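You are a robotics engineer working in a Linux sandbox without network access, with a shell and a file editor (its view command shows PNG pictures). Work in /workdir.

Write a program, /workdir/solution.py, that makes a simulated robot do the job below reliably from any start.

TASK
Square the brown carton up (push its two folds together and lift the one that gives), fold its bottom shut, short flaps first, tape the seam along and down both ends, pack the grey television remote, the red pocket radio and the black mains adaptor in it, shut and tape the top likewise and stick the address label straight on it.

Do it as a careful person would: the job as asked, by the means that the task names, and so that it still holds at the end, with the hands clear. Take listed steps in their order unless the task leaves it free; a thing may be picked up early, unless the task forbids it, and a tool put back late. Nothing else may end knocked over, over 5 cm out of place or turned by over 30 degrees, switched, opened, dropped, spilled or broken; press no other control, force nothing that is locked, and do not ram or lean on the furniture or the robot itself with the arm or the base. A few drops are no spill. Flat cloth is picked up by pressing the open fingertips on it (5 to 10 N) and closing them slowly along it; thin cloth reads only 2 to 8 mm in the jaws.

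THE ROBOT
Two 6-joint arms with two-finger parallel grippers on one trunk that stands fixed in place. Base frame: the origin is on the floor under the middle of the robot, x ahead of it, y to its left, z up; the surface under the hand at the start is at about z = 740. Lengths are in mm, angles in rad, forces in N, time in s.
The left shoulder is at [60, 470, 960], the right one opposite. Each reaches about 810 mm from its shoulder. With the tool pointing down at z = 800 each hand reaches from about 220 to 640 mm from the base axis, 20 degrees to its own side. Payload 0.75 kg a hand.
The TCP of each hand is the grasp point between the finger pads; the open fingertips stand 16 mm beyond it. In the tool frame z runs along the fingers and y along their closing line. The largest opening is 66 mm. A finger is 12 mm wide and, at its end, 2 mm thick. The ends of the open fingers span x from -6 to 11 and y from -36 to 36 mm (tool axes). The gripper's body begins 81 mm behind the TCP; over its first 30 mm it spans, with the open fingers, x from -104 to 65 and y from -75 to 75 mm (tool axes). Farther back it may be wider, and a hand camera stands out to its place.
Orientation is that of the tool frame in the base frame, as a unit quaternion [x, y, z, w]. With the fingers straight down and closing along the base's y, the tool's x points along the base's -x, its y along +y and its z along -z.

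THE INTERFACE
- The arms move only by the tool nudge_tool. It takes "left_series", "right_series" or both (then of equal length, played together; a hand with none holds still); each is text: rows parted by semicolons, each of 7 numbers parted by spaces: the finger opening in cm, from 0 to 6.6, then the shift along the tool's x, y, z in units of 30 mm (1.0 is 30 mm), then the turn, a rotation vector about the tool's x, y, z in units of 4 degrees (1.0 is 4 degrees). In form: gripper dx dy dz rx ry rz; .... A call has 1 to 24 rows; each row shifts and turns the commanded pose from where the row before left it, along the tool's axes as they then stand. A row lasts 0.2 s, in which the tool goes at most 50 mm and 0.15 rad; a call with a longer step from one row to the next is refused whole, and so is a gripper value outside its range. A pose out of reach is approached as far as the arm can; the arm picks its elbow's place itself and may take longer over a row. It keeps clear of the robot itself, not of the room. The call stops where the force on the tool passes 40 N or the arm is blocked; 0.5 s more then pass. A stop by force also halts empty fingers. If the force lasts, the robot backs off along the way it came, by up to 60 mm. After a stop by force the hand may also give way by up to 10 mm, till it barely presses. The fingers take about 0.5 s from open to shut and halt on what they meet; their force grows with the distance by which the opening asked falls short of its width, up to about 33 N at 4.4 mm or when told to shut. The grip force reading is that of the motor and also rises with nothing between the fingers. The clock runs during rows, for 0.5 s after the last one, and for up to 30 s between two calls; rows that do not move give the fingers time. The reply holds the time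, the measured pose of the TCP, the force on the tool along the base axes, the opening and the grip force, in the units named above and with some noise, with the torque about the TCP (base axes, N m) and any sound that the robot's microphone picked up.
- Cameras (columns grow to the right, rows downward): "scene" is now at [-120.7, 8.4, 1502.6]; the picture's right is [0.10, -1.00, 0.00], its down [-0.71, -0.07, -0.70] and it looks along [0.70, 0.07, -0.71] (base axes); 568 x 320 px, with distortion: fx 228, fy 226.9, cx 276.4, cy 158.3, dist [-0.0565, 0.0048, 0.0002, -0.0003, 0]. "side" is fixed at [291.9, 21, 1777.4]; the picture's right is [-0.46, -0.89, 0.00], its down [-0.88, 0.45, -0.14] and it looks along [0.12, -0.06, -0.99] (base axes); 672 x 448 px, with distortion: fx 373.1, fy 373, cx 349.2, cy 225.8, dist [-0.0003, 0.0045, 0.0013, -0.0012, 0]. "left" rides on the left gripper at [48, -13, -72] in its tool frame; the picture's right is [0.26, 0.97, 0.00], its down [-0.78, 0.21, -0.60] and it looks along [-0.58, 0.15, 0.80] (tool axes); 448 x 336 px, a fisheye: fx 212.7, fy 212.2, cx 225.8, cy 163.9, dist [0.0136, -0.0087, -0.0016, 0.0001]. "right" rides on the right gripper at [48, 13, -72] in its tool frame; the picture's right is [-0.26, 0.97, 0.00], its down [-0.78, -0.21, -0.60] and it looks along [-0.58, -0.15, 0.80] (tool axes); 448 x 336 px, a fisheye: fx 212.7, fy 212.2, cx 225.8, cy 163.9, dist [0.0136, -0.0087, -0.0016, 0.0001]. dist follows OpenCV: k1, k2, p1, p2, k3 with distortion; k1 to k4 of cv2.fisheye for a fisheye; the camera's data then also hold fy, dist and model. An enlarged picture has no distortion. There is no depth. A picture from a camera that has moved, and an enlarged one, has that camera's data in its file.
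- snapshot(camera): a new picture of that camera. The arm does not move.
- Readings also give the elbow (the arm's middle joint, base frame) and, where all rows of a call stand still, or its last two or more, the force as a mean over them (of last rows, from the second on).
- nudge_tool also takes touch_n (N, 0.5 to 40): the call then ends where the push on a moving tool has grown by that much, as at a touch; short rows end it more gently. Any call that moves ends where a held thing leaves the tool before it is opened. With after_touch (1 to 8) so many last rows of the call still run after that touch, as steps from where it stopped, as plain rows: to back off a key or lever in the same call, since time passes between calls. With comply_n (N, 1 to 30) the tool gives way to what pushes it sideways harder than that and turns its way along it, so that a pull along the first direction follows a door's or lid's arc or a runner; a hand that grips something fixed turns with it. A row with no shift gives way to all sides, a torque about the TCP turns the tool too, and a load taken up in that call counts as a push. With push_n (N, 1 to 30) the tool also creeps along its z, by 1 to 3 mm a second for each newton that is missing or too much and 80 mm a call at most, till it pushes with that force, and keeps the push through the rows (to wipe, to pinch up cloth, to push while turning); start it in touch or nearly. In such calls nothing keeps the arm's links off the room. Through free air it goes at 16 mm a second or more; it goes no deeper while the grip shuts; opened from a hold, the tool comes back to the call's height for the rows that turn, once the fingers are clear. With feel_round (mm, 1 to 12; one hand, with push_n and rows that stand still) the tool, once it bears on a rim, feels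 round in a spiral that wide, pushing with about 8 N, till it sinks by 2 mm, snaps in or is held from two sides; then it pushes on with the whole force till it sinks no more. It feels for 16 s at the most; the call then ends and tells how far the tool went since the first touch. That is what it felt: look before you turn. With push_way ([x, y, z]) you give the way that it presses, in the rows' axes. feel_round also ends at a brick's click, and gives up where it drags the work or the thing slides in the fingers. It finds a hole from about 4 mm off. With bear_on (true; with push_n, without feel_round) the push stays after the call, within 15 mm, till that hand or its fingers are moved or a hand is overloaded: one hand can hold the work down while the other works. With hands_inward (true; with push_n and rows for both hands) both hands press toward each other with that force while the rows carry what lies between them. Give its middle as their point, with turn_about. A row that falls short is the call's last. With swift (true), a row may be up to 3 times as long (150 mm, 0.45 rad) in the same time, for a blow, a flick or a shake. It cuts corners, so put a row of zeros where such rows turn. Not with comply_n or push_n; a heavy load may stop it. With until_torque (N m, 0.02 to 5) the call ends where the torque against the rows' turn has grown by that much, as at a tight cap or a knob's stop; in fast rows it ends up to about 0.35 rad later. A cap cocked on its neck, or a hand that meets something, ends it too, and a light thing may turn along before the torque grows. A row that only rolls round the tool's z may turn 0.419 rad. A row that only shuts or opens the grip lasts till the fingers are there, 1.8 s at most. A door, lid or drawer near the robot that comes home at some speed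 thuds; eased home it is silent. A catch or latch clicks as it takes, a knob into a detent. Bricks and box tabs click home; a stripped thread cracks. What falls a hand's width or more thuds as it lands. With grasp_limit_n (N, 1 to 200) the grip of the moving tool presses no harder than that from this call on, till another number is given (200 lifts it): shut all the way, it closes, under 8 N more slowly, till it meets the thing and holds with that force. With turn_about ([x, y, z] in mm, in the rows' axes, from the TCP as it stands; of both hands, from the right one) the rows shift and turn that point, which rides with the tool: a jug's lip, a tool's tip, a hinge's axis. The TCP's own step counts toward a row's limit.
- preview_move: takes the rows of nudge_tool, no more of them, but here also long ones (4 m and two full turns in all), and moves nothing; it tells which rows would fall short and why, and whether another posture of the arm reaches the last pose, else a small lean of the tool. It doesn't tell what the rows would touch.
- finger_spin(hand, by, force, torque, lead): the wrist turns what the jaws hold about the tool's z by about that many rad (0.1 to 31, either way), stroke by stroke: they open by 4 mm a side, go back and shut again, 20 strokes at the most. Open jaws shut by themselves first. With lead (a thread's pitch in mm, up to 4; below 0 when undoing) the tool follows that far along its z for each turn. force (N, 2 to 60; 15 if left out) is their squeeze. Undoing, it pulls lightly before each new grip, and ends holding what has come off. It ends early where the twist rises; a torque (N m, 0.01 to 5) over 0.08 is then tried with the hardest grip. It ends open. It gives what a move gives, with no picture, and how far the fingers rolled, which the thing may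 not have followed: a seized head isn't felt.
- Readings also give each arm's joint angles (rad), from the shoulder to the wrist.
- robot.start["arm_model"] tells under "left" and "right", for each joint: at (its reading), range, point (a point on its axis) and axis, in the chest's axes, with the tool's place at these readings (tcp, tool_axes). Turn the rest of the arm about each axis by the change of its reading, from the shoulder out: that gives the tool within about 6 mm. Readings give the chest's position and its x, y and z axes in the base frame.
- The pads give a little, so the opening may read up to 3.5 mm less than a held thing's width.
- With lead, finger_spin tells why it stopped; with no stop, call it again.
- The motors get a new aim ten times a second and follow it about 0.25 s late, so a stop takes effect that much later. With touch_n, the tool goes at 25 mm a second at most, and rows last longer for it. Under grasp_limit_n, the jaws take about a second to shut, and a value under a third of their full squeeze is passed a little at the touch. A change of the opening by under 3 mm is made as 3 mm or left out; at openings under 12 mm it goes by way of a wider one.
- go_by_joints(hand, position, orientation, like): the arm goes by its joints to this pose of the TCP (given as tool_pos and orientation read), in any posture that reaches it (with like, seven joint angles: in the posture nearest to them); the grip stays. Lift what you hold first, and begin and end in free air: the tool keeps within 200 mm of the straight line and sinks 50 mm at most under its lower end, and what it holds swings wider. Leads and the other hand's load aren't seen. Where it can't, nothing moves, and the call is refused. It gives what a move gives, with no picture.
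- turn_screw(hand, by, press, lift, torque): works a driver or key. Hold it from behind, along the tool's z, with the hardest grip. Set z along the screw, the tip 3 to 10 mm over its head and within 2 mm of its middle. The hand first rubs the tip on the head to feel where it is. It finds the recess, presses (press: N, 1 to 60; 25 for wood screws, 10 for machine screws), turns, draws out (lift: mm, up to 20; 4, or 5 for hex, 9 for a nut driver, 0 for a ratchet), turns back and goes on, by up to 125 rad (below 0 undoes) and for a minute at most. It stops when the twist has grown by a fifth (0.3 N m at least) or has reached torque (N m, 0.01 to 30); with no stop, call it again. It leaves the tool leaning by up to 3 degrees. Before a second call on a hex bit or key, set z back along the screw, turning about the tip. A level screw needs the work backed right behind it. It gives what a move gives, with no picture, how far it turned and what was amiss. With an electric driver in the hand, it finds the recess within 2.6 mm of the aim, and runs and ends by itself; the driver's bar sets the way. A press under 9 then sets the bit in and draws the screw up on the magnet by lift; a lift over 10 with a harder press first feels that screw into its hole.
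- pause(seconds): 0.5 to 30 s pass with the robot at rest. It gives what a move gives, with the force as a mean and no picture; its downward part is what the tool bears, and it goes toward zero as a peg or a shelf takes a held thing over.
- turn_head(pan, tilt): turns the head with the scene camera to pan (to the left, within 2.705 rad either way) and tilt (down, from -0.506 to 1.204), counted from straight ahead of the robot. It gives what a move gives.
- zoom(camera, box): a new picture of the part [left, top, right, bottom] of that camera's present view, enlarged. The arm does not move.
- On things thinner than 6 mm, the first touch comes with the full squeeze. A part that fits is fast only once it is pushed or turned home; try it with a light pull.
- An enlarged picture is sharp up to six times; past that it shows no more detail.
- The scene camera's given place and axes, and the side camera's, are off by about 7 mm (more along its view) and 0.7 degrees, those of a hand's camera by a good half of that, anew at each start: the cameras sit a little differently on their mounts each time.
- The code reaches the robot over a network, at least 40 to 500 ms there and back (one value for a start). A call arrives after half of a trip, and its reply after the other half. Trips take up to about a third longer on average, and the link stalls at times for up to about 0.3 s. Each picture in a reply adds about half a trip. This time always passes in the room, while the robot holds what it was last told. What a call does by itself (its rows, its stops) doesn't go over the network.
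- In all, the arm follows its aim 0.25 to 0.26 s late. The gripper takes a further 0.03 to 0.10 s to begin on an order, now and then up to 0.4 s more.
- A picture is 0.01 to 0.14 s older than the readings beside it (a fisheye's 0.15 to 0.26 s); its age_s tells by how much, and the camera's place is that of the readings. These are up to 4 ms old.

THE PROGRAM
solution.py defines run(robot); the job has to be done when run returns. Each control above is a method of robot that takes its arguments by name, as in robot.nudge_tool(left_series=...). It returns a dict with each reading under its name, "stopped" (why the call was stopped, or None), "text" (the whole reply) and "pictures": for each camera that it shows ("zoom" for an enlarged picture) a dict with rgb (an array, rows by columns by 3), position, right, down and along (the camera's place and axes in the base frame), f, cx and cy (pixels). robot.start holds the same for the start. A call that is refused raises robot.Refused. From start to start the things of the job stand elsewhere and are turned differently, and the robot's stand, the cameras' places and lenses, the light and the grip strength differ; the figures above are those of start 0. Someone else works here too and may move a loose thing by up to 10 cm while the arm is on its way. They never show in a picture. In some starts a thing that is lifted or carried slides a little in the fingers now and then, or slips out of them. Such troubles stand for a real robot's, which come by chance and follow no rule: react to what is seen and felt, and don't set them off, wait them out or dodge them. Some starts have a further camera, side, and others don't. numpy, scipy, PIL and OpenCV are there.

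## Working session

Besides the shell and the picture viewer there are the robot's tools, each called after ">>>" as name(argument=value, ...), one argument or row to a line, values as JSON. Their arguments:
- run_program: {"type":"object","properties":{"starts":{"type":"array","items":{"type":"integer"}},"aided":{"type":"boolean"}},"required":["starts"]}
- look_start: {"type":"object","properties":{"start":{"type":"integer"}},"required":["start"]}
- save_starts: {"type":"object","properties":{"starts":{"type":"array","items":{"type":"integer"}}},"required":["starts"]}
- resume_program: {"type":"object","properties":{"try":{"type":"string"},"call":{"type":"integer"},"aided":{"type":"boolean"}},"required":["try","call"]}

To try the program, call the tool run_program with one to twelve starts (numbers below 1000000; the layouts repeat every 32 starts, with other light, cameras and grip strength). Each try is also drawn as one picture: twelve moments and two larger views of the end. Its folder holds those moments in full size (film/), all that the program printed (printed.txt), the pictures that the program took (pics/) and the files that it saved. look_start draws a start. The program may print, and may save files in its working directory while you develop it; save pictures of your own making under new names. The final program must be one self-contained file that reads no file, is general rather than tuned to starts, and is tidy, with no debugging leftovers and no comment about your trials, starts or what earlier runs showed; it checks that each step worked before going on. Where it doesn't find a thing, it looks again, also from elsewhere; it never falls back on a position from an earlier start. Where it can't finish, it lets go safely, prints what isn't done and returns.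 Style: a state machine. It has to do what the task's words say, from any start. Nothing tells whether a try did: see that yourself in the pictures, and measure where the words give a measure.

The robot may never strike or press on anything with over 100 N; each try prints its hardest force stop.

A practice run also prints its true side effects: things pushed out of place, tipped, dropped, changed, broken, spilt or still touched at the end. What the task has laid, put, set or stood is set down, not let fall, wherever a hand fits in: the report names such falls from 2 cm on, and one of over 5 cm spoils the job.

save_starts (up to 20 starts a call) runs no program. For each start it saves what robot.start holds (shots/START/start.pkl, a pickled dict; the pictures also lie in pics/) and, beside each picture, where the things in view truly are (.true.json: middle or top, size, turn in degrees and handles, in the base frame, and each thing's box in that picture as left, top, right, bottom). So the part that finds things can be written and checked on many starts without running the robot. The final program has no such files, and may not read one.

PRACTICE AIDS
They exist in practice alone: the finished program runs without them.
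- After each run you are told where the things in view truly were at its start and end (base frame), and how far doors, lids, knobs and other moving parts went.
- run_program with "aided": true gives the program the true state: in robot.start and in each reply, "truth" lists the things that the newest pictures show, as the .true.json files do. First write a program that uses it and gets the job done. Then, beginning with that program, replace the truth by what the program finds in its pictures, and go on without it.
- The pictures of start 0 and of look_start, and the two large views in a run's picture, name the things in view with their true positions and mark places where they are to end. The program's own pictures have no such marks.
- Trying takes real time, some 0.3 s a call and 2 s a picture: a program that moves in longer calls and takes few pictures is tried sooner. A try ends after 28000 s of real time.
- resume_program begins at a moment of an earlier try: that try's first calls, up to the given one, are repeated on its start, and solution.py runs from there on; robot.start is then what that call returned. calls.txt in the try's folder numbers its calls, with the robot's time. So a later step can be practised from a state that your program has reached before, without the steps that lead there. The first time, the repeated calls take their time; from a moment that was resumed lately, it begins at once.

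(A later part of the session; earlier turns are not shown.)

```bash
cd /workdir; cat src/b_things.py; cat src/e_job.py
```

```text
# ---------------------------------------------------------------- the things of the job

HALF_LONG, HALF_WIDE = 113.5, 78.5
CARD, WALL, FLAP = 3.5, 92.0, 75.5
ITEMS = {'remote': (150, 44, 20), 'radio': (105, 56, 28), 'adaptor': (76, 46, 30)}
STOWED = {'remote': (0, 36, 0, 0, 12), 'radio': (-40, -32, 15, 0, 8), 'adaptor': (58, -32, 0, 0, 25)}
GUN_GRIP = np.array([-200.0, 34, -7])
GUN_TO_TOOL = np.diag([-1.0, 1, -1]) @ rot(Y, 22)
GUN_MASS, GUN_WEIGHT = np.array([80.0, 15, 0]), 3.8
ROLLER = 12.0


class Place:
    """A level frame: its origin, u along the thing and away from the robot, v to the left."""

    def __init__(self, origin, yaw):
        self.origin = np.array(origin, float)
        self.yaw = yaw
        self.u, self.v = heading(yaw), heading(yaw + 90)

    def at(self, along=0.0, across=0.0, up=0.0):
        return self.origin + along * self.u + across * self.v + up * Z

    def local(self, p):
        return (p - self.origin) @ np.array([self.u, self.v, Z]).T

    def grid(self, alongs, acrosses, up=0.0):
        return np.array([self.at(along, across, up) for along in alongs for across in acrosses])

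    def distance(self, points, length, width):
        """From the nearest of the points to a rectangle about the origin, seen from above."""
        return np.linalg.norm(np.maximum(0, abs(self.local(points)[:, :2]) - [length / 2, width / 2]), axis=1).min()


def holding_gun(roller, axes):
    """The tool pose for a pose of the gun, whose axes run to its nose, to its roll and along its roller."""
    return roller + axes @ GUN_GRIP, axes @ GUN_TO_TOOL


def gun_axes(travel, lean):
    """The gun nose down, with the nose leading by lean degrees along the way that it travels."""
    nose, roll = travel * sind(lean) - Z * cosd(lean), -travel * cosd(lean) - Z * sind(lean)
    return np.stack([nose, roll, np.cross(nose, roll)], 1)


# ---------------------------------------------------------------- the job

class Job:
    """The state machine. Each state is a method that does one step, checks it and names the next state."""

    def __init__(self, robot):
        self.arms = Arms(robot)
        self.eyes = Eyes(self.arms)
        self.state = 'survey'
        self.upright = False
        self.packed = []
        self.feeder = self.site = self.box = self.gun = None

    def rim(self):
        """The height of the upper long flaps' hinges."""
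        return TABLE + WALL + (CARD if self.upright else FLAP)

    def find_box(self):
        self.box = self.eyes.box(self.rim())
        return self.box

    def survey(self):
        self.eyes.calibrate()
        self.arms.park()
        feeder = self.eyes.feeder()
        self.feeder = feeder
        self.site = self.free_site(-175)
        return 'square'

    def free_site(self, leftmost):
        """Where the carton is to stand: before the label feeder and clear of the things that go into it."""
        outlines = [self.eyes.item(name).grid((-size[0] / 2, size[0] / 2), (-size[1] / 2,)) for name, size in ITEMS.items()]
        site = Place([max(self.feeder.origin[0] - 280, 350 if self.upright else 0), leftmost, TABLE], -10)
        room = site.local(np.concatenate(outlines))[:, 1].min() - HALF_WIDE - 22
        return Place(site.origin + min(0, room) * Y, site.yaw)

    def square(self):
        """The left hand backs one fold. The right pushes the other, lifts it and leads it over, past upright."""
        arms, flat = self.arms, self.eyes.flat()
        pusher = leaning(flat.v, 11, flat.v)

        def left(across, up, tilt):
            return by_tip(flat.at(0, 110 + across, up), leaning(-flat.v, tilt, -flat.u))

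        def right(across, up):
            return by_tip(flat.at(0, across - 260, up), pusher)

        def arc(angle, up=0):
            return right((160.5 if angle < 70 else 163.5) - 140 * cosd(angle), 140.5 * sind(angle) + up)

        arms.fly({'left': left(12, 60, 14), 'right': right(-2, 60)}, {'left': 40, 'right': 21})
        arms.move({'left': [left(12, 12, 14)], 'right': [right(-2, 14)]}, speed=80)
        arms.creep({'left': [left(12, -2, 14)], 'right': [right(-2, 1)]})
        arms.go('right', right(22, 1), right(30, 9), right(30, 31), right(32, 41), speed=40, steady=True)
        rise = ((25, 20, 0), (40, 28, 1), (55, 34, 3), (68, 38, 8), (78, 42, 16), (88, 46, 24), (96, 48, 28))
        arms.move({'right': [arc(angle) for angle, _, _ in rise],
                   'left': [left(12 - 0.15 * up, 2 + up, tilt) for _, tilt, up in rise]}, speed=70)
        arms.go('right', arc(96, -5))
        arms.go('left', left(82, 80, 48), left(150, 180, 35))
        arms.go('right', *[arc(angle) for angle in (100, 110, 120, 130)], speed=70)
        arms.call('pause', seconds=7)
        arms.go('right', *[arc(angle, 8) for angle in (120, 110, 100, 90, 80)], speed=60)
        arms.shift('right', 100 * Z - 10 * flat.v)
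        arms.park()
        return 'stand'

    def stand(self):
        """Takes the lying tube by its upper bottom flap and stands it on its top flaps."""
        arms, tube = self.arms, self.eyes.tube()
        pivot, goal = tube.at(121), self.site.at(0, HALF_WIDE)

        def pose(part, tip, back=0):
            axes = rot(Z, tube.yaw + (self.site.yaw - 90 - tube.yaw) * part) @ rot(Y, tip)
            p = pivot + (goal - pivot) * min(1, 1.5 * part) + axes @ [-211 - back, 0, 155.3]
            return p, axes @ frame(rot(Y, 15 - tip / 6) @ X, -Z)

        def raised(pose, by):
            return pose[0] + by * Z, pose[1]

        arms.fly({'right': raised(pose(0, 0, 70), 120)}, {'right': 50})
        arms.go('right', pose(0, 0, 70))
        arms.creep({'right': [pose(0, 0)]}, speed=90)
        arms.grip('right', 0)
        arms.go('right', *[raised(pose(*step), 8) for step in ((0, 15), (0.15, 30), (0.4, 45), (0.65, 58), (0.85, 68), (1, 76))])
        arms.go('right', pose(1, 83))
        arms.creep({'right': [pose(1, 90)]})
        arms.grip('right', 40)
        arms.shift('right', 90 * Z)
        arms.park('right')
        return 'fold_short'

    def fold_short(self):
        for end in (-1, 1):
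            self.crease_short(self.find_box(), end)
            self.arms.park('right')
        return 'fold_long'

    def crease_short(self, box, end):
        """Turns a short flap in by pinching it, lays it flat and then overbends it, so that it stays down."""
        arms, out = self.arms, end * box.u
        lean = 0.12 if end > 0 else 0
        hinge = box.at(110 * end, 8 + 70 * lean, -4.5)

        def axes(tilt):
            return frame(out * sind(tilt) - Z * cosd(tilt) + lean * box.v, -box.u)

        def on_flap(angle, radius, tilt, opening, up=0):
            face = hinge + radius * (Z * cosd(angle) - out * sind(angle)) + CARD * (out * cosd(angle) + Z * sind(angle))
            return by_tip(face - opening / 2 * (out * cosd(tilt) + Z * sind(tilt)) + up * Z, axes(tilt))

        def over(inward, up):
            return by_tip(hinge - inward * out + up * Z, axes(0))

        def creep(*poses, grip=None):
            arms.creep({'right': poses}, None if grip is None else {'right': grip})

        arms.fly({'right': over(0, 100)}, {'right': 50})
        creep(over(-2, 52))
        arms.grip('right', 0)
        creep(*[on_flap(angle, 52, angle, CARD, -1) for angle in (8, 16, 25)])
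        creep(*[on_flap(angle, 52, angle, CARD, -2) for angle in (33, 41, 50)])
        creep(on_flap(53, 52, 42, 24, -2), grip=24)
        creep(on_flap(60, 52, 30, 45, -2), grip=45)
        creep(on_flap(70, 50, 0, 45))
        creep(on_flap(85, 48, 0, 45), on_flap(105, 46, 0, 45))
        arms.go('right', over(60, 30), over(45, 80), over(10, 80), grip=52)
        arms.go('right', over(10, 10), speed=90)
        depth, opening = (20, 32) if self.upright else (23, 21)
        creep(over(12, -depth))
        arms.go('right', over(opening / 2 - 2.5, -depth), grip=opening, steady=True)
        arms.call('pause', seconds=3.5)
        arms.grip('right', 44)
        arms.go('right', over(14, 100))

    def beside_flap(self, box, hand, angle, off=0.0, radius=55):
        """The pose with a fingertip on the outer face of a long flap, or off it."""
        side = 1 if hand == 'left' else -1
        tip = box.at(0, side * (75 - radius * sind(angle) + (9.5 + off) * cosd(angle)), radius * cosd(angle) + CARD * sind(angle))
        if hand == 'right':
            return by_tip(tip, leaning(box.v, 35, box.u))
        axes = self.holder(box)
        return by_tip(tip + 30 * axes[:, 1] - 20 * box.u, axes)

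    @staticmethod
    def holder(box):
        """The left hand's axes for work on the carton's lid."""
        towards = heading(box.yaw - 55)
        return leaning(towards, 40, np.cross(Z, towards))

    def fold_long(self):
        """Both hands fold the long flaps at once. The left then holds them down, a finger on each."""
        arms, box = self.arms, self.find_box()

        def both(*steps):
            return {h: [self.beside_flap(box, h, *step) for step in steps] for h in HANDS}

        first = -40 if self.upright else 0
        clear = {h: poses[0] for h, poses in both((first, 35)).items()}
        arms.fly({h: (p + 50 * Z, axes) for h, (p, axes) in clear.items()}, {'left': 60, 'right': 50})
        arms.move(both((first, 35), (first, 12)))
        for angle in range(first + 20, 81, 20):
            arms.creep(both((angle - 10,), (angle,)), speed=70)
        arms.creep({'left': [self.beside_flap(box, 'left', 82)], 'right': [self.beside_flap(box, 'right', 94)]})
        arms.creep({'left': [by_tip(box.at(-70, 0, 12), self.holder(box))]})
        arms.creep({'left': [by_tip(box.at(-70, 0, 5), self.holder(box))]})
        arms.press({'left': -14 * Z})
        arms.shift('right', 60 * Z - 40 * box.v)
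        arms.park('right')
        return 'take_gun'

    def gun_way(self):
        """Tool poses from the gun lying in its place to the gun hanging nose down just over the table."""
        poses = []
        for part in np.linspace(0, 1, 13):
            axes = rot(Z, self.gun.yaw + (-95 - self.gun.yaw) * part) @ rot(Y, 90 * part)
            roller = self.gun.origin + (np.array([self.site.origin[0] + 55, -440, 0]) - self.gun.origin) * part
            height = TABLE + 30 * cosd(90 * part) + ROLLER * sind(90 * part) + 25 * max(0, part - 0.6)
            poses.append(holding_gun(at_height(roller, height), axes))
        return poses

    def take_gun(self):
        arms = self.arms
        self.gun = self.eyes.gun()
        way = self.gun_way()
        p, axes = way[0]
        arms.fly({'right': (p + 90 * Z, axes)}, {'right': 66})
        arms.shift('right', -60 * Z)
        arms.creep({'right': [way[0]]})
        arms.grip('right', 0, rows=4)
        arms.go('right', *way[1:])
        arms.shift('right', 220 * Z)
        return 'tape'

    def roller(self):
        p, axes = self.arms.pose('right')
        return p - axes @ GUN_TO_TOOL.T @ GUN_GRIP

    def bearing(self, normal):
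        """The force with which a surface bears the roller, from the torque on the wrist less the gun's weight."""
        p, axes = self.arms.pose('right')
        weight = np.cross(axes @ GUN_TO_TOOL.T @ GUN_MASS, -GUN_WEIGHT * Z)
        torque = 1000 * np.array(self.arms.reply['right_wrist_torque']) - weight
        return torque @ axes[:, 2] / (np.cross(self.roller() - p, normal) @ axes[:, 2])

    def tape(self):
        """Rolls the tape up the far end, along the seam and down the near end, and cuts it there."""
        arms, box = self.arms, self.find_box()
        lid = Place(box.at(up=CARD), box.yaw)

        def gun(along, up, lean):
            return holding_gun(lid.at(along, 0, up), gun_axes(-lid.u, lean))

        def roll(*steps):
            arms.go('right', *[gun(*step) for step in steps], speed=50, spin=25, steady=True)

        def where():
            return lid.local(self.roller())[::2]

        def bear(spot, lean, normal, way, force, most):
            """Rolls to a spot and pushes on along a way till the roller bears with that force. Gives the new spot."""
            roll((*spot, lean))
            for _ in range(4):
                step = min(10, most, 6 * (force - self.bearing(normal)))
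                if step < 2:
                    break
                spot, most = spot + step * unit(way), most - step
                roll((*spot, lean))
            return spot

        out = HALF_LONG + ROLLER
        arms.go('right', gun(out + 28, 70, 15), gun(out + 22, -40, 15))
        arms.creep({'right': [gun(out + 10, -50, 15)]})
        far = bear((out - 22, -50), 15, lid.u, (-1, 0), 4, 18)[0]
        roll((far, -20, 15))
        top, landing = 6, where()[0] - 14
        for _ in range(12):
            roll((far, top, 15))
            ahead = where()[0] - landing
            if ahead < 1.5:
                break
            if self.bearing(lid.u) > 1.2:
                top += 3.5
            else:
                far, top = far - min(ahead, 8), top + 1
        top = bear((far - 3, top - 20), 15, Z, (0, -1), 5, 12)[1]
        require(where()[1] > 0, 'the roller is not on the lid')
        top = bear((55, top), 15, Z, (0, -1), 5, 6)[1]
        roll((35, top, 12))
        axes = self.holder(box)
        arms.shift('left', 45 * Z)
        arms.go('left', by_tip(lid.at(25, 58, 45), axes), by_tip(lid.at(25, 58, 14), axes), grip=20)
        arms.creep({'left': [by_tip(lid.at(25, 58, 2), axes)]})
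        arms.press({'left': -16 * Z})
        roll((-15, top, -15))
        top = bear((-55, top), -40, Z, (0, -1), 5, 10)[1]
        top = bear((-90, top), -48, Z, (0, -1), 5, 6)[1]
        roll((-out + 2, top, -52))
        roll((-out - 6, top - 2, -56), (-out - 4, -18, -58))
        spot = bear((14 - out, -12), -58, -lid.u, (1, 0.5), 4.2, 22)

        def depth():
            """The gun gives in the jaws, so that the roller sits lower by as much as the wall holds it back."""
            along, up = where()
            return up - 1.3 * max(0, along + out)

        for _ in range(2):
            spot = spot + np.array([0, max(-45, -60 - depth())])
            roll((*spot, -58))
        pivot = np.array([-out, -60])
        arms.heard('snap')
        for tilt in (10, 18, 25, 32):
            turned = pivot + rz(-tilt * DEG)[:2, :2] @ (spot - pivot)
            roll((*turned, tilt - 58))
            if arms.heard('snap'):
                break
        roll((-out - 12, -55, tilt - 58))
        arms.shift('right', 110 * Z)
        arms.shift('left', 70 * Z)
        arms.park('left')
        return 'return_gun'

    def return_gun(self):
        arms = self.arms
        way = self.gun_way()[::-1]
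        p, axes = way[0]
        arms.go('right', (p + (self.rim() + 50 - TABLE) * Z, axes))
        arms.go('right', (p + 15 * Z, axes))
        arms.creep({'right': way[:1]})
        arms.go('right', *way[1:], steady=True)
        arms.grip('right', 66, rows=4)
        arms.shift('right', 90 * Z)
        arms.park('right')
        return 'label' if self.upright else 'turn_over'

    def turn_over(self):
        """The hands press the long walls between them. The left is the pivot, while the right rolls the carton over."""
        arms, box = self.arms, self.find_box()
        self.upright = True
        self.site = self.free_site(-195)

        def hands(off, *steps):
            poses = {h: [] for h in HANDS}
            for roll, clear in steps:
                part, tilt = roll / 180, 86 + roll / 18
                height = HALF_LONG * sind(roll) + max(106 * cosd(roll), -65 * cosd(roll)) + clear
                axis = Place(at_height(box.origin + (self.site.origin - box.origin) * part, TABLE + height),
                             box.yaw + (self.site.yaw - box.yaw) * part)
                rolled = rot(Z, axis.yaw) @ rot(Y, 15 - roll) @ leaning(Y, tilt, X)
                poses['left'].append(by_tip(axis.at(0, HALF_WIDE + off + 3, 4), leaning(-axis.v, 62, axis.u)))
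                poses['right'].append(by_tip(axis.at(0, -HALF_WIDE - off), rolled))
            return poses

        def squeeze():
            return sum(side * (arms.pose(h)[0] - arms.target(h)[0]) @ box.v for h, side in zip(HANDS, (1, -1)))

        arms.fly({h: poses[0] for h, poses in hands(50, (0, 110)).items()}, {'left': 0, 'right': 64})
        arms.move(hands(25, (0, 3)))
        arms.creep(hands(8, (0, 0)))
        off = -2
        for _ in range(4):
            arms.move(hands(off, (0, 0)), speed=30, steady=True)
            if squeeze() > 9:
                break
            off -= (11 - squeeze()) / 2
        arms.move(hands(off, (0, 25)), speed=80, steady=True)
        for rolls in np.arange(15, 181, 15).reshape(6, 2):
            arms.move(hands(off, *[(roll, 22) for roll in rolls]), speed=100, spin=30, steady=True)
        arms.move(hands(off, (180, -1)), speed=40, steady=True)
        arms.move(hands(22, (180, 4)), speed=60)
        arms.move(hands(45, (180, 130)))
        arms.park()
        return 'spread'

    def spread(self):
        """Bends the long flaps outward, which makes room for the hand."""
        arms, box = self.arms, self.find_box()

        def both(*steps):
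            return {h: [self.beside_flap(box, h, angle * part, *rest) for angle, *rest in steps] for h, part in zip(HANDS, (0.72, 1))}

        inside = {h: poses[0] for h, poses in both((0, -38)).items()}
        arms.fly({h: (p + 60 * Z, axes) for h, (p, axes) in inside.items()}, {'left': 60, 'right': 50})
        arms.move(both((0, -38)))
        arms.move(both((-15, -22), (-30, -22), (-45, -22, 50), (-60, -30, 45)), speed=60)
        arms.call('pause', seconds=2)
        arms.move({h: [(arms.target(h)[0] + 110 * Z, arms.target(h)[1])] for h in HANDS})
        arms.park()
        return 'pack'

    def way_to(self, hand, item, along, twist, tilt):
        """Tool poses down to a grip on a thing beside the carton, keeping off the edge of its open flap."""
        place = Place(item.at(along), item.yaw + twist)
        entry = place.origin + max(0, 188 - self.box.local(place.origin)[1]) * self.box.v
        high = entry + (205 * Z - 50 * self.box.v if hand == 'right' else 140 * Z)
        tips = high, entry + 120 * Z, entry + 45 * Z, place.at(up=45), place.at(up=7)
        return [by_tip(tip, leaning(place.u, tilt, place.v)) for tip in tips]

    def pack(self):
        """The right hand stows what it can take. The left hand passes the rest to where it can."""
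        items = {name: self.eyes.item(name) for name in ITEMS if name not in self.packed}
        if not items:
            return 'fold_short'
        box = self.find_box()

        def clear(name, points):
            return all(items[other].distance(points, *ITEMS[other][:2]) > 3 for other in items if other != name)

        def takes(hand, name, item, along, twist, tilt):
            fingers = Place(item.at(along), item.yaw + twist).grid((-10 - tilt / 2, 0, 10), (-40, -33, 33, 40))
            return clear(name, fingers) and all(postures(hand, *pose, spare=8) for pose in self.way_to(hand, item, along, twist, tilt))

        def relays(name):
            length, width, _ = ITEMS[name]
            for across, ahead in itertools.product((195, 210, 180, 165, 225, 240), (0, 20, 40, 60)):
                relay = Place(box.at(length / 2 - 115 + ahead, across), 0)
                relay.origin[2] = TABLE
                outline = relay.grid(np.linspace(-length, length, 16) / 2, (-width / 2 - 10, 0, width / 2 + 10))
                if clear(name, outline) and takes('right', name, relay, *STOWED[name][2:]):
                    yield relay

        names = sorted(items, key=lambda name: items[name].origin[1] + 0.5 * items[name].origin[0])
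        for name in names:
            if takes('right', name, items[name], *STOWED[name][2:]):
                self.stow(name, items[name])
                return 'pack'
        for off, name, twist, tilt in itertools.product((0, 0.1, -0.1, 0.2, -0.2, 0.3, -0.3), names, (0, -12, -24), (0, 10, 20, 30, 38)):
            grip = off * ITEMS[name][0], twist, tilt
            if (ITEMS[name][1] < 50 or not twist) and takes('left', name, items[name], *grip):
                for relay in relays(name):
                    if takes('left', name, relay, grip[0], 0, tilt):
                        self.pass_on(name, items[name], grip, relay)
                        return 'pack'
        raise Trouble('there is no room to take the things')

    def pick(self, hand, name, item, grip):
        """Takes a thing across its width and lifts it. Gives the fingertips' height over its underside and the way back."""
        arms = self.arms
        way = self.way_to(hand, item, *grip)
        arms.fly({hand: way[0]}, {hand: 66})
        arms.go(hand, way[1])
        seen = self.eyes.item(name, hand)
        require(np.linalg.norm(seen.origin - item.origin) < 15, 'the %s has been moved' % name)
        way = self.way_to(hand, seen, *grip)
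        arms.go(hand, *way[2:4])
        arms.settle(hand, within=1.5)
        arms.creep({hand: way[4:]})
        height = arms.tip(hand)[2] - TABLE
        require(height < ITEMS[name][2] - 6, 'a finger is not down beside the %s' % name)
        arms.grip(hand, 0, rows=4)
        arms.go(hand, *way[3:1:-1])
        self.check_hold(hand, name)
        return height, way[1::-1]

    def check_hold(self, hand, name):
        require(abs(self.arms.width(hand) + 1.5 - ITEMS[name][1]) < 6, 'the %s is not in the jaws' % name)

    def pass_on(self, name, item, grip, relay):
        arms = self.arms
        height, _ = self.pick('left', name, item, grip)
        way = self.way_to('left', relay, grip[0], 0, grip[2])
        arms.go('left', *way[2:4])
        arms.creep({'left': [by_tip(relay.at(grip[0], 0, height - 1), way[4][1])]})
        arms.grip('left', 66)
        arms.go('left', *way[3::-1])
        arms.park('left')

    def stow(self, name, item):
        arms = self.arms
        along, across, *grip = STOWED[name]
        height, way_back = self.pick('right', name, item, grip)
        floor = Place(at_height(self.box.at(along + grip[0]), TABLE + 2 * CARD), self.box.yaw)
        axes = rot(floor.u, 15 * np.sign(across)) @ leaning(floor.u, grip[2], floor.v)
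        down = [by_tip(floor.at(-0.3 * along * (up > 100), across * part, up), axes) for part, up in ((0.6, 200), (0.8, 90), (1, 35))]
        arms.go('right', *way_back, down[0])
        self.check_hold('right', name)
        arms.go('right', *down[1:], speed=90)
        arms.creep({'right': [by_tip(floor.at(0, across, height + 5), axes)]}, speed=40)
        arms.grip('right', min(66, ITEMS[name][1] + 12))
        arms.go('right', *down[::-1])
        arms.park('right')
        self.packed.append(name)

    def label(self):
        return 'done'
```

```bash
cd /workdir; cat dev.py; cat lg.sh; cat last.sh; cat sub.py; cat dry.py; cat solution.py; ls
```

```text
"""Dev harness: loads src/*.py into one namespace, adds logging, truth and stage snapshots."""
import os,re,sys,glob,pickle,threading,time,traceback,types
_m=types.ModuleType('job'); sys.modules['job']=_m; NS=_m.__dict__
for f in sorted(glob.glob('/workdir/src/*.py')): exec(compile(open(f).read(),f,'exec'),NS)
globals().update({k:v for k,v in NS.items() if not k.startswith('__')})
import util
def f0(v): return '['+' '.join('%.0f'%x for x in np.ravel(v))+']'
def f1(v): return '['+' '.join('%.1f'%x for x in np.ravel(v))+']'
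def f2(v): return '['+' '.join('%.2f'%x for x in np.ravel(v))+']'
def watchdog(limit):
    def kill(): time.sleep(limit); print('WATCHDOG',flush=True); os._exit(3)
    threading.Thread(target=kill,daemon=True).start()
class Spy:
    """Wraps the robot: counts calls, keeps the truth, logs."""
    def __init__(s,robot,limit):
        watchdog(limit); s.r=robot; s.start=robot.start; s.Refused=robot.Refused; s.n=0; s.out=open('log.txt','w'); s.truth={}; s.t=robot.start.get('time_s',0)
        s.no=int(re.search(r'start(\d+)',os.getcwd()).group(1)); s.take(robot.start); s.cams={}; s.job=None; s.watch={}; s.last=''
    def log(s,*a): print(*a,file=s.out,flush=True)
    def take(s,r):
        s.t=r.get('time_s',s.t)
        for t in r.get('truth') or []: s.truth[t['name'].replace('brown carton ','')]=dict(t,t=s.t)
        return r
    def __getattr__(s,name):
        def f(**k):
            s.n+=1; r=s.take(getattr(s.r,name)(**k))
            e=[l for l in r['text'].split('\n') if l.startswith('heard')]
            if r.get('stopped'): e.append('STOP '+str(r['stopped'])[:90])
            if e: s.log('     #%d '%s.n+' / '.join(e)[:200])
            return r
        return f
    def rep(s,tag,hands=('left','right'),box=True):
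        a=s.job.arms; t='#%d %s'%(s.n,tag)
        for h in hands:
            p,R=a.pose(h); c,C=a.target(h); tip=p+16*R[:,2]
            if s.job.state=='tape' and h=='right': tip=s.job.box.local(s.job.roller())-[0,0,3.5]
            g=s.truth.get('red tape gun')
            if s.job.state in('take_gun','tape','return_gun') and h=='right' and g and g['t']==s.t and a.width(h)<35:
                G=R@GUN_TO_TOOL.T; c0=np.array(g['centre'],float); d=G.T@(np.array(g['handles'][0])-c0); an=wrap(azimuth(d)-azimuth([-93,-17]))
                N=c0+G@rot(Z,an)@[140,-51,1]; t+=' gun%s a%.0f T%.2f d%.0f'%(f0(G.T@(N-s.job.roller())),an,np.array(a.reply['right_wrist_torque'])@R[:,2],1000*(a.sent[h]-a.read(h))[5])
            t+=' |%s%s e%s F%s w%.0f'%(h[0].upper(),f0(tip),f0(p-c),f0(a.reply[h+'_ft_force']),a.width(h))
        b=s.box() if box else ''
        s.log(t+(b if b!=s.last else '')); s.last=b
    def dump(s):
        cams={k:dict(v,rgb=np.zeros(v['rgb'].shape[:2]+(0,))) for k,v in s.cams.items()}
        j=s.job; d=dict(arms={k:v for k,v in j.arms.__dict__.items() if k!='robot'},job={k:v for k,v in j.__dict__.items() if k not in('arms','eyes')},
            eyes={k:v for k,v in j.eyes.__dict__.items() if k not in('arms','S')},n=s.n,t=s.t,truth=s.truth,cams=cams)
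        d['arms']['reply']={k:v for k,v in j.arms.reply.items() if k!='pictures'}
        pickle.dump(d,open('/workdir/state/%s_%d.pkl'%(os.path.basename(os.getcwd()),s.n),'wb'))
    def box(s):
        T=s.truth; t=' ||'; new=lambda n:n in T and T[n]['t']==s.t
        if new('inside'): t+=' in%s y%.0f'%(f0(T['inside']['top']),wrap(T['inside']['yaw'],180))
        elif new('brown carton'): c=T['brown carton']; t+=' C%s y%.0f'%(f0(c['centre']),c['yaw'])
        if new('brown carton') and T['brown carton']['tilt']!=90: t+=' t%s'%T['brown carton']['tilt']
        for n in ('left wall','right wall','back wall'):
            if new(n): t+=' sq%.0f'%(T[n]['now'] if n[0]!='b' else 180-T[n]['now']); break
        for n in sorted(T):
            if 'flap' in n and 'brown' not in n and new(n) and abs(T[n]['now'])>1.5 and abs(T[n]['now']-90)>1.5: t+=' %s%.0f'%(''.join(w[0] for w in n.split()[:2]),T[n]['now'])
        if s.job.state=='pack':
            for k,n in NAMES.items():
                if new(n) and T[n]['centre']!=s.__dict__.get(k): t+=' %s%s y%.0f'%(k[:3],f0(T[n]['centre']),wrap(T[n]['yaw']+90,180)); s.__dict__[k]=T[n]['centre']
        return t
    def look(s,P,size,cam='side'):
        try:
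            if cam not in s.cams: s.cams[cam]=s.snapshot(camera=cam)['pictures'][cam]
        except s.Refused: return s.look(P,size,'scene')
        p=s.cams[cam]; uv=util.project(p,P)[0]; hw=size/2*p['f']/((np.asarray(P)-p['position'])@p['along'])
        H,W=p['rgb'].shape[:2]; hw=min(hw,W/2); hh=hw*H/W
        u=np.clip(uv[0],hw,W-hw); v=np.clip(uv[1],hh,H-hh)
        s.zoom(camera=cam,box=[max(0,int(u-hw)),max(0,int(v-hh)),min(W,int(u+hw)),min(H,int(v+hh))])
_play=Arms.play
def play(self,paths,*a,**k):
    r=_play(self,paths,*a,**k); S=self.robot
    fr=[f for f in traceback.extract_stack() if f.filename.endswith('job.py')]
    fr=[f for f in fr if f.name not in('creep','roll','bear')] or fr
    tag='%s:%d'%(fr[-1].name,fr[-1].lineno) if fr else '?'
    S.rep(tag,list(paths))
    w=S.watch.get(S.job.state)
    if w: S.look(self.tip(list(paths)[-1]) if len(w)>2 else S.job.site.at(up=100),*w[:2])
    return r
Arms.play=play
NAMES={'remote':'grey television remote','radio':'red pocket radio','adaptor':'black mains adaptor'}
class TrueEyes:
    def __init__(s,arms): s.arms=arms; s.S=arms.robot
    def see(s): s.arms.call('snapshot',camera='scene'); return s.S.truth
    def calibrate(s):
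        x=np.load('/workdir/cal/%d.npy'%s.S.no); A=s.arms; A.offset={'left':x[:6],'right':x[12:18]}
        for h in HANDS: A.halted(h)
        A.call('turn_head',pan=-0.25,tilt=0.85)
    def feeder(s): t=s.see()['address label']; return Place(np.array(t['centre'])+[26,0,0],t['yaw']+90)
    def label(s): t=s.see()['address label']; return Place(t['centre'],t['yaw']+90)
    def flat(s): c=s.see()['inside']; y=c['yaw']+90; return Place(at_height(np.array(c['top'])+40*heading(y),TABLE),y)
    tube=flat
    def box(s,rim): c=s.see()['inside']; return Place(at_height(c['top'],rim),wrap(c['yaw'],180))
    def gun(s): t=s.see()['red tape gun']; return Place(np.array(t['centre'])+rot(Z,t['yaw'])@[140,-51,1],t['yaw'])
    def item(s,name,hand=None): t=s.see()[NAMES[name]]; return Place(at_height(t['centre'],TABLE),wrap(t['yaw']+90,180))
def drive(robot,limit=1200,until=(),watch={},true=True,state=None,end=None):
    S=Spy(robot,limit); S.watch=watch
    if true: NS['Eyes']=TrueEyes
    j=S.job=Job(S)
    if robot.start.get('time_s',0)>0:
        for f in sorted(glob.glob('/workdir/state/*_start%d_*.pkl'%S.no),reverse=True):
            d=pickle.load(open(f,'rb'))
            if abs(d.get('t',d['arms']['reply']['time_s'])-robot.start['time_s'])<2.5 and ('left_joint angles' not in robot.start or np.allclose(d['arms']['reply']['right_joint angles']+d['arms']['reply']['left_joint angles'],robot.start['right_joint angles']+robot.start['left_joint angles'],atol=.01)): break
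        else: raise SystemExit('no state %s %s'%(robot.start['time_s'],list(robot.start)))
        S.log('resumed',f)
        j.arms.__dict__.update(d['arms']); j.__dict__.update(d['job']); j.eyes.__dict__.update(d['eyes']); S.n=d['n']; S.truth=d['truth']; S.cams=d['cams']; S.t=j.arms.reply['time_s']
    if state: j.state=state
    if j.state!='survey' and j.feeder is None: j.feeder=j.eyes.feeder()
    try:
        for _ in range(60):
            S.dump(); S.log('== %s call %d t %.0f'%(j.state,S.n,S.t))
            if j.state=='done' or j.state in until: break
            j.state=getattr(j,j.state)()
            if j.site is not None: S.look(j.site.at(up=80),600)
        if end: end(S,j)
    except Exception: S.log(''.join(l for l in traceback.format_exc().split('\n') if 'e_job' in l or not l.startswith(' '))[-500:])
    return S,j
#!/bin/bash
# usage: lg.sh start from to   (call numbers)
d=$(ls -d /workdir/runs/${RUN:-*}_start$1 | sort -V | tail -1)
awk -v a=${2:-0} -v b=${3:-99999} '{n=$0; if(match(n,/#[0-9]+/)){k=substr(n,RSTART+1,RLENGTH-1)+0}} k>=a&&k<=b' $d/log.txt | sed -E 's/ w(66|50|60|40)//g; s/^ +#[0-9]+ /   /; s/stopped in row [0-9]+ //; s/ e\[-?[012] -?[012] -?[012]\]//g' | cut -c1-${W:-190}
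#!/bin/bash
# usage: last.sh start [cols width [pattern [n]]]
d=$(ls -d /workdir/runs/*_start$1* | sort -V | tail -1); echo $d; [ -z "$Q" ] && cat $d/log.txt; tail -4 $d/printed.txt
fs=$(ls $d/pics/*.png | grep -v '/000_' | grep -E "${4:-.}" | sort -V | tail -${5:-12})
python3 /workdir/mont.py ${2:-3} ${3:-448} $fs
def sub(f,a,b,n=1):
    f={'j':'src/e_job.py','a':'src/a_base.py','b':'src/b_things.py','c':'src/c_vision.py','d':'src/d_eyes.py'}.get(f,f)
    s=open(f).read(); assert a in s,a; open(f,'w').write(s.replace(a,b) if n==0 else s.replace(a,b,n))
"""Kinematic dry run of the job with ideal arms, for each layout."""
from dev import *
import json
Arms.play=sys.modules['dev']._play
class R:
    class Refused(Exception): pass
    def __init__(s,n):
        s.start=pickle.load(open('shots/%d/start.pkl'%n,'rb')); s.t=0
class DryArms(Arms):
    def play(s,paths,grips=None,**k):
        for h,p in paths.items(): s.aim[h]=p[-1]; s.sent[h]=p[-1]
        s.opening.update(grips or {}); s.robot.t+=.2*max(map(len,paths.values()))+.9; return True
    def read(s,h): return s.aim[h] if h in s.aim else PARK[h]
    def call(s,*a,**k): return {}
    def width(s,h): return s.w
class DryEyes:
    def __init__(s,arms): s.arms=arms; s.moved={}
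    def calibrate(s): pass
    def feeder(s): t=s.T['address label']; return Place(np.array(t['centre'])+[26,0,0],t['yaw']+90)
    def label(s): t=s.T['address label']; return Place(t['centre'],t['yaw']+90)
    def flat(s): c=s.T['inside']; y=c['yaw']+90; return Place(at_height(np.array(c['top'])+40*heading(y),TABLE),y)
    def tube(s): f=s.flat(); return Place(f.at(0,-30),f.yaw)
    def box(s,rim): return Place(at_height(s.job.site.origin,rim),s.job.site.yaw)
    def gun(s): t=s.T.get('red tape gun',{'centre':np.array(s.T['address label']['centre'])+[-174,-410,-46],'yaw':10}); return Place(np.array(t['centre'])+rot(Z,t['yaw'])@[140,-51,1],t['yaw'])
    def item(s,name,hand=None):
        if name in s.moved: return s.moved[name]
        t=s.T[NAMES[name]]; return Place(at_height(t['centre'],TABLE),wrap(t['yaw']+90,180))
NS['require']=lambda *a:None; Job.bearing=lambda s,n: 0 if n@s.box.u>.5 and s.box.local(s.roller())[2]>0 else 5
_po=Job.pass_on
def po(s,name,item,grip,relay): _po(s,name,item,grip,relay); s.eyes.moved[name]=relay; out.append('relay %s%s'%(name[:3],f0(grip)))
Job.pass_on=po; Job.check_hold=lambda *a:None
NS['Arms']=DryArms; NS['Eyes']=DryEyes
L=pickle.load(open('layouts.pkl','rb'))
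for n in map(int,sys.argv[1:]):
    r=R(n); j=Job(r); j.eyes.job=j; j.eyes.T={}
    j.eyes.T=L[n]
    out=[]
    for st,up in [('survey',0),('square',0),('stand',0),('fold_short',0),('fold_long',0),('take_gun',0),('tape',0),('return_gun',0),('turn_over',0),('spread',1),*[('pack',1)]*6,('fold_short',1),('fold_long',1),('take_gun',1),('tape',1),('return_gun',1)]:
        j.upright=bool(up)
        try: getattr(j,st)()
        except Trouble as e:
            out.append('%s%d:%d %s'%(st,up,[f.lineno for f in traceback.extract_tb(sys.exc_info()[2]) if 'job' in f.filename][-1],e)); j.arms.aim=dict(PARK)
    o=[o for o in dict.fromkeys(out) if os.environ.get('ALL') or not o.startswith('relay')]
    if o: print(n,int(r.t),f0(j.site.origin[:2]),' | '.join(o).replace('does not reach','!').replace('the ','').replace('relay ','').replace(' hand',''))
import sys; sys.path.insert(0,'/workdir')
from dev import *
def run(robot):
    drive(robot,900,until=('label',),watch={'fold_long':(500,'side'),'tape':(500,'side')})
__pycache__
cal
dev.py
dry.py
lag
last.sh
lay.py
layouts.pkl
lg.sh
lib.py
m.png
m2.png
mont.py
old
pics
plot.py
runs
shots
solution.py
src
start0
state
sub.py
summary.txt
t.py
tidy.sh
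util.py
```

```bash
cd /workdir; ls runs 2>/dev/null | tail -3; ls -d */051_start13 051_start13 2>/dev/null; cat mont.py
```

```text
049_start13
050_start13
051_start13
runs/051_start13
import sys
from PIL import Image, ImageDraw
def mont(fs,out='m.png',cols=2,w=672):
    ims=[Image.open(f).convert('RGB') for f in fs]
    ims=[im.resize((w,int(im.height*w/im.width)),Image.LANCZOS) for im in ims]
    h=max(im.height for im in ims)
    rows=(len(ims)+cols-1)//cols
    W=Image.new('RGB',(w*min(cols,len(ims)),h*rows))
    for k,im in enumerate(ims):
        ImageDraw.Draw(im).text((3,3),fs[k].split('/')[-1][:-4],fill=(0,255,255))
        W.paste(im,((k%cols)*w,(k//cols)*h))
    W.save(out)
if __name__=='__main__':
    a=sys.argv[1:]
    mont(a[2:],'m.png',int(a[0]),int(a[1]))
```

```bash
cd /workdir; RUN=051 W=170 ./lg.sh 13 255 318; ls runs/051_start13/pics | sed -n 1,400p | grep zoom | head -60 | tr '\n' ' '
```

```text
#255 stow:441 |R[366 -189 944] e[-2 1 -3] F[-2 -1 -9] || in[386 -175 748] y-15 sq92 bt-29 ft-14 rem[398 -137 757] y-13 rad[338 -193 761] y-15
#256 stow:442 |R[325 -539 1054] e[-4 0 -0] F[12 -1 5] || in[386 -175 748] y-15 sq92 bt-29
== pack call 257 t 427
== fold_short call 258 t 427
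#260 crease_short:119 |R[281 -137 929] F[-8 -13 -3] || in[386 -175 748] y-15 sq92 bt-29 ft-14
#261 crease_short:120 |R[280 -141 884] e[-0 -3 1] F[2 3 8]
#262 crease_short:121 |R[278 -140 884] F[-3 -2 6] w2 || in[389 -174 748] y-15 sq92 bt-29 ft-14
#263 crease_short:122 |R[301 -144 880] F[-14 -10 1] w2 || in[394 -172 748] y-13 sq92 bt-29 ft-14 lt24
#264 crease_short:123 |R[321 -149 865] F[-18 -10 4] w2 || in[394 -171 748] y-13 sq92 bt-29 ft-14 lt50
#265 crease_short:124 |R[328 -151 857] F[14 11 0] w25 || in[396 -171 748] y-13 sq92 bt-29 ft-14 lt49
#266 crease_short:125 |R[342 -154 846] F[12 10 1] w46 || in[396 -171 748] y-13 sq92 bt-29 ft-14 lt59
#267 crease_short:126 |R[347 -156 852] F[9 11 2] w45 || in[396 -171 748] y-13 sq92 bt-29 ft-14 lt66
#268 crease_short:127 |R[351 -157 823] e[4 -0 1] F[6 3 8] w45 || in[396 -171 748] y-13 sq92 bt-29 ft-14 lt101
#269 crease_short:128 |R[290 -141 912] F[11 13 1] w52 || in[389 -171 748] y-13 sq92 bt-29 ft-14 lt51
#270 crease_short:129 |R[290 -139 844] e[-2 2 3] F[2 3 9] w52 || in[389 -171 748] y-13 sq92 bt-29 ft-14 lt74
#271 crease_short:131 |R[293 -142 811] F[2 6 9] w52 || in[389 -171 748] y-13 sq92 bt-29 ft-14 lt116
#272 crease_short:132 |R[293 -142 810] F[-6 -4 9] w33 || in[391 -172 748] y-13 sq92 bt-29 ft-14 lt125
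#274 crease_short:134 |R[294 -143 809] F[-4 -4 6] w44 || in[392 -172 748] y-13 sq92 bt-29 ft-14 lt123
#275 crease_short:135 |R[294 -144 930] F[-1 -1 -8] w44 || in[388 -172 748] y-12 sq92 bt-29 ft-14 lt73
#276 fold_short:97 |R[325 -540 1053] e[-4 -1 -2] F[12 -2 6] || in[388 -172 748] y-12 sq92 bt-29 lt73
#278 crease_short:119 |R[495 -177 929] e[-4 2 -2] F[-18 -10 -4] || in[388 -172 748] y-12 sq92 bt-29 ft-14 lt73
#279 crease_short:120 |R[502 -178 884] F[4 4 7]
#280 crease_short:121 |R[501 -178 883] F[9 6 10] w2 || in[391 -174 748] y-11 sq92 bt-29 ft-14 lt73 rt-2
#281 crease_short:122 |R[481 -177 880] F[14 12 -1] w2 || in[392 -176 748] y-12 sq92 bt-29 ft-14 lt73 rt23
#282 crease_short:123 |R[462 -170 865] F[2 -0 8] w3 || in[393 -175 748] y-13 sq92 bt-29 ft-14 lt73 rt49
#283 crease_short:124 |R[455 -168 860] e[3 1 5] F[0 -2 -5] w25 || in[391 -174 748] y-13 sq92 bt-29 ft-14 lt73 rt48
#284 crease_short:125 |R[438 -166 848] F[-3 -4 -2] w45 || in[391 -175 748] y-13 sq92 bt-29 ft-14 lt73 rt58
#285 crease_short:126 |R[432 -163 850] F[-12 -11 2] w45 || in[390 -175 748] y-13 sq92 bt-29 ft-14 lt73 rt70
#286 crease_short:127 |R[430 -162 822] e[-3 2 -1] F[2 4 7] w44 || in[390 -175 748] y-13 sq92 bt-29 ft-14 lt73 rt104
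#287 crease_short:128 |R[487 -179 908] e[-3 -2 -3] F[-18 -9 -3] w52 || in[393 -175 748] y-13 sq92 bt-29 ft-14 lt73 rt52
#288 crease_short:129 |R[487 -176 842] F[4 2 8] w52 || in[393 -175 748] y-13 sq92 bt-29 ft-14 lt73 rt78
#289 crease_short:131 |R[489 -176 815] e[2 1 4] F[5 3 9] w51 || in[393 -175 748] y-13 sq92 bt-29 ft-14 lt73 rt115
#290 crease_short:132 |R[490 -176 815] e[4 0 4] F[11 5 3] w34 || in[396 -176 748] y-13 sq92 bt-29 ft-14 lt73 rt120
#292 crease_short:134 |R[488 -176 814] e[2 0 3] F[5 4 3] w44 || in[395 -176 748] y-13 sq92 bt-29 ft-14 lt73 rt117
#293 crease_short:135 |R[482 -175 926] e[-4 0 -5] F[-2 -2 -8] w44 || in[394 -176 748] y-13 sq92 bt-29 ft-14 lt72 rt70
#294 fold_short:97 |R[327 -536 1054] e[-2 3 -1] F[12 -2 5] || in[394 -176 748] y-13 sq92 bt-29 lt72 rt70
== fold_long call 295 t 492
#297 fold_long:161 |L[434 -20 925] F[-12 12 0] |R[359 -316 924] e[-3 1 -1] F[2 -1 7] || in[394 -176 748] y-13 sq92 bt-29 ft-14 lt72 rt70
#299 fold_long:162 |L[428 -35 873] e[-3 1 -2] F[-13 14 1] |R[363 -300 876] e[-3 -0 1] F[-11 -3 1]
#301 fold_long:164 |L[427 -61 887] F[-14 16 -0] |R[371 -275 885] F[-9 -6 1] || in[395 -173 748] y-13 sq92 bt-17 ft-14 lt72 rt70
#303 fold_long:164 |L[425 -75 890] e[3 3 -1] F[-15 20 -1] |R[374 -261 889] F[-12 -7 0] || in[397 -168 748] y-13 sq92 bt-7 ft-3 lt72 rt70
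#305 fold_long:164 |L[428 -87 889] e[11 10 1] F[-15 33 2] w59 |R[380 -246 885] e[1 -7 -3] F[-15 -20 3] || in[403 -170 748] y-14 sq90 bt8 ft7 lt73 rt70
   STOP (left hand): the force on the tool passed its limit at 40 N (the readings
#307 fold_long:164 |L[436 -86 887] F[12 -12 2] |R[384 -247 883] F[6 1 -2] || in[411 -171 748] y-14 sq90 bt8 ft7 lt73 rt70
   STOP (left hand): the force on the tool passed its limit at 40 N (the readings
#309 fold_long:164 |L[448 -86 885] F[13 -14 2] |R[386 -247 870] F[7 2 -3] || in[422 -172 748] y-15 sq90 bt8 ft7 lt73 rt70
   STOP (left hand): the force on the tool passed its limit at 40 N (the readings
#311 fold_long:164 |L[457 -85 881] F[13 -12 1] |R[389 -249 859] F[1 -0 -6] || in[432 -173 748] y-15 sq90 bt6 ft7 lt73 rt70
   STOP (left hand): the force on the tool passed its limit at 40 N (the readings
#313 fold_long:165 |L[465 -85 876] F[13 -13 1] |R[395 -249 848] F[6 2 -5] || in[440 -173 748] y-16 sq90 bt6 ft7 lt73 rt70
   STOP (left hand): the arm was blocked (hand on something outside); the comman
#315 fold_long:166 |L[452 -89 872] F[12 -16 4] || C[452 -104 787] y-15 sq90 bt6 ft7 lt73 rt70
   STOP (left hand): the force on the tool passed its limit at 40 N (the reading
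#317 fold_long:167 |L[446 -92 871] F[12 -17 3] || C[447 -108 787] y-14 sq90 bt5 ft7 lt73 rt70
246_zoom.json 246_zoom.png 264_zoom.json 264_zoom.png 283_zoom.json 283_zoom.png 302_zoom.json 302_zoom.png 303_zoom.json 303_zoom.png 342_zoom.json 342_zoom.png 345_zoom.json 345_zoom.png 347_zoom.json 347_zoom.png 349_zoom.json 349_zoom.png 351_zoom.json 351_zoom.png 353_zoom.json 353_zoom.png 355_zoom.json 355_zoom.png 357_zoom.json 357_zoom.png 359_zoom.json 359_zoom.png 361_zoom.json 361_zoom.png 363_zoom.json 363_zoom.png 365_zoom.json 365_zoom.png 367_zoom.json 367_zoom.png 370_zoom.json 370_zoom.png 372_zoom.json 372_zoom.png 373_zoom.json 373_zoom.png 381_zoom.json 381_zoom.png 384_zoom.json 384_zoom.png 386_zoom.json 386_zoom.png 388_zoom.json 388_zoom.png 390_zoom.json 390_zoom.png 392_zoom.json 392_zoom.png 394_zoom.json 394_zoom.png 396_zoom.json 396_zoom.png 398_zoom.json 398_zoom.png 
```

```bash
cd /workdir; RUN=029 W=200 ./lg.sh 13 33 92 | sed -E 's/\|[LR]\[[^]]*\]( e\[[^]]*\])? F\[[^]]*\]//g; s/in\[[^]]*\]//' | cut -c1-110
```

```text
#35 crease_short:111 
#36 crease_short:112 
#37 crease_short:113  w2 ||  y-9 sq90
#38 crease_short:114  w2 ||  y-7 sq89 rb23
#39 crease_short:115  w2 ||  y-8 sq90 rb48
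#40 crease_short:116  w25 ||  y-8 sq90 rb43
#41 crease_short:117  w46 ||  y-8 sq89 rb55
#42 crease_short:118  w45 ||  y-8 sq89 rb66
#43 crease_short:119  w45 ||  y-7 sq89 bt2 rb109
#44 crease_short:120  w52 ||  y-7 sq89 rb55
#45 crease_short:121  w52 ||  y-7 sq89 rb78
#46 crease_short:123  w52 ||  y-7 sq88 rb122
#47 crease_short:124  w21 ||  y-6 sq88 rb145
#49 crease_short:126  w44 ||  y-6 sq88 rb135
#50 crease_short:127  w44 ||  y-6 sq88 rb85
#51 fold_short:89 
#53 crease_short:111 
#54 crease_short:112 
#55 crease_short:113  w2 ||  y-4 sq88 rb85
#56 crease_short:114  w2 ||  y-4 t91 sq87 lb21 rb85
#57 crease_short:115  w3 ||  y-6 t92 sq88 lb49 rb85
#58 crease_short:116  w24 ||  y-6 sq89 lb43 rb85
#59 crease_short:117  w46 ||  y-6 sq89 lb42 rb85
#60 crease_short:118  w46 ||  y-6 sq88 lb42 rb85
#61 crease_short:119  w47 ||  y-6 sq88 bt-2 ft4 lb74 rb85
#62 crease_short:120  w52 ||  y-7 sq88 lb42 rb85
#63 crease_short:121  w52 ||  y-7 sq88 lb49 rb85
#64 crease_short:123  w52 ||  y-7 sq87 lb139 rb85
#65 crease_short:124  w21 ||  y-5 sq88 lb150 rb84
#67 crease_short:126  w44 ||  y-5 sq88 lb141 rb84
#68 crease_short:127  w44 ||  y-9 sq88 lb88 rb84
#69 fold_short:89 
== fold_long call 70 t 134
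#73 fold_long:153  
#74 fold_long:154  
#75 fold_long:156   ||  y-9 sq88 bb15 fb15 lb88 rb85
#76 fold_long:156  w59  ||  y-9 sq90 bb36 fb37 lb88 rb86
#77 fold_long:156  w59  ||  y-8 sq90 bb60 bt3 fb57 lb88 rb88
#78 fold_long:156  w59  ||  y-8 sq90 bb78 bt2 fb79
#79 fold_long:157   ||  y-8 sq90 fb85 ft2
#80 fold_long:158  ||  y-8 sq92 fb86 ft2
#81 fold_long:159  w61 ||  y-8 sq92 ft2
#82 fold_long:160 
#83 fold_long:161 
#84 fold_long:162 
== take_gun call 85 t 159
#87 take_gun:180  ||  y-8 sq92 ft3
#88 take_gun:181 
#89 take_gun:182 
#90 take_gun:183  w22
#91 take_gun:184  w22
#92 take_gun:185  w22
== tape call 93 t 174
```

```bash
cd /workdir; d=runs/051_start13/pics; python3 mont.py 3 448 $d/342_zoom.png $d/347_zoom.png $d/351_zoom.png $d/353_zoom.png $d/355_zoom.png $d/359_zoom.png
```

```text
(no output)
```

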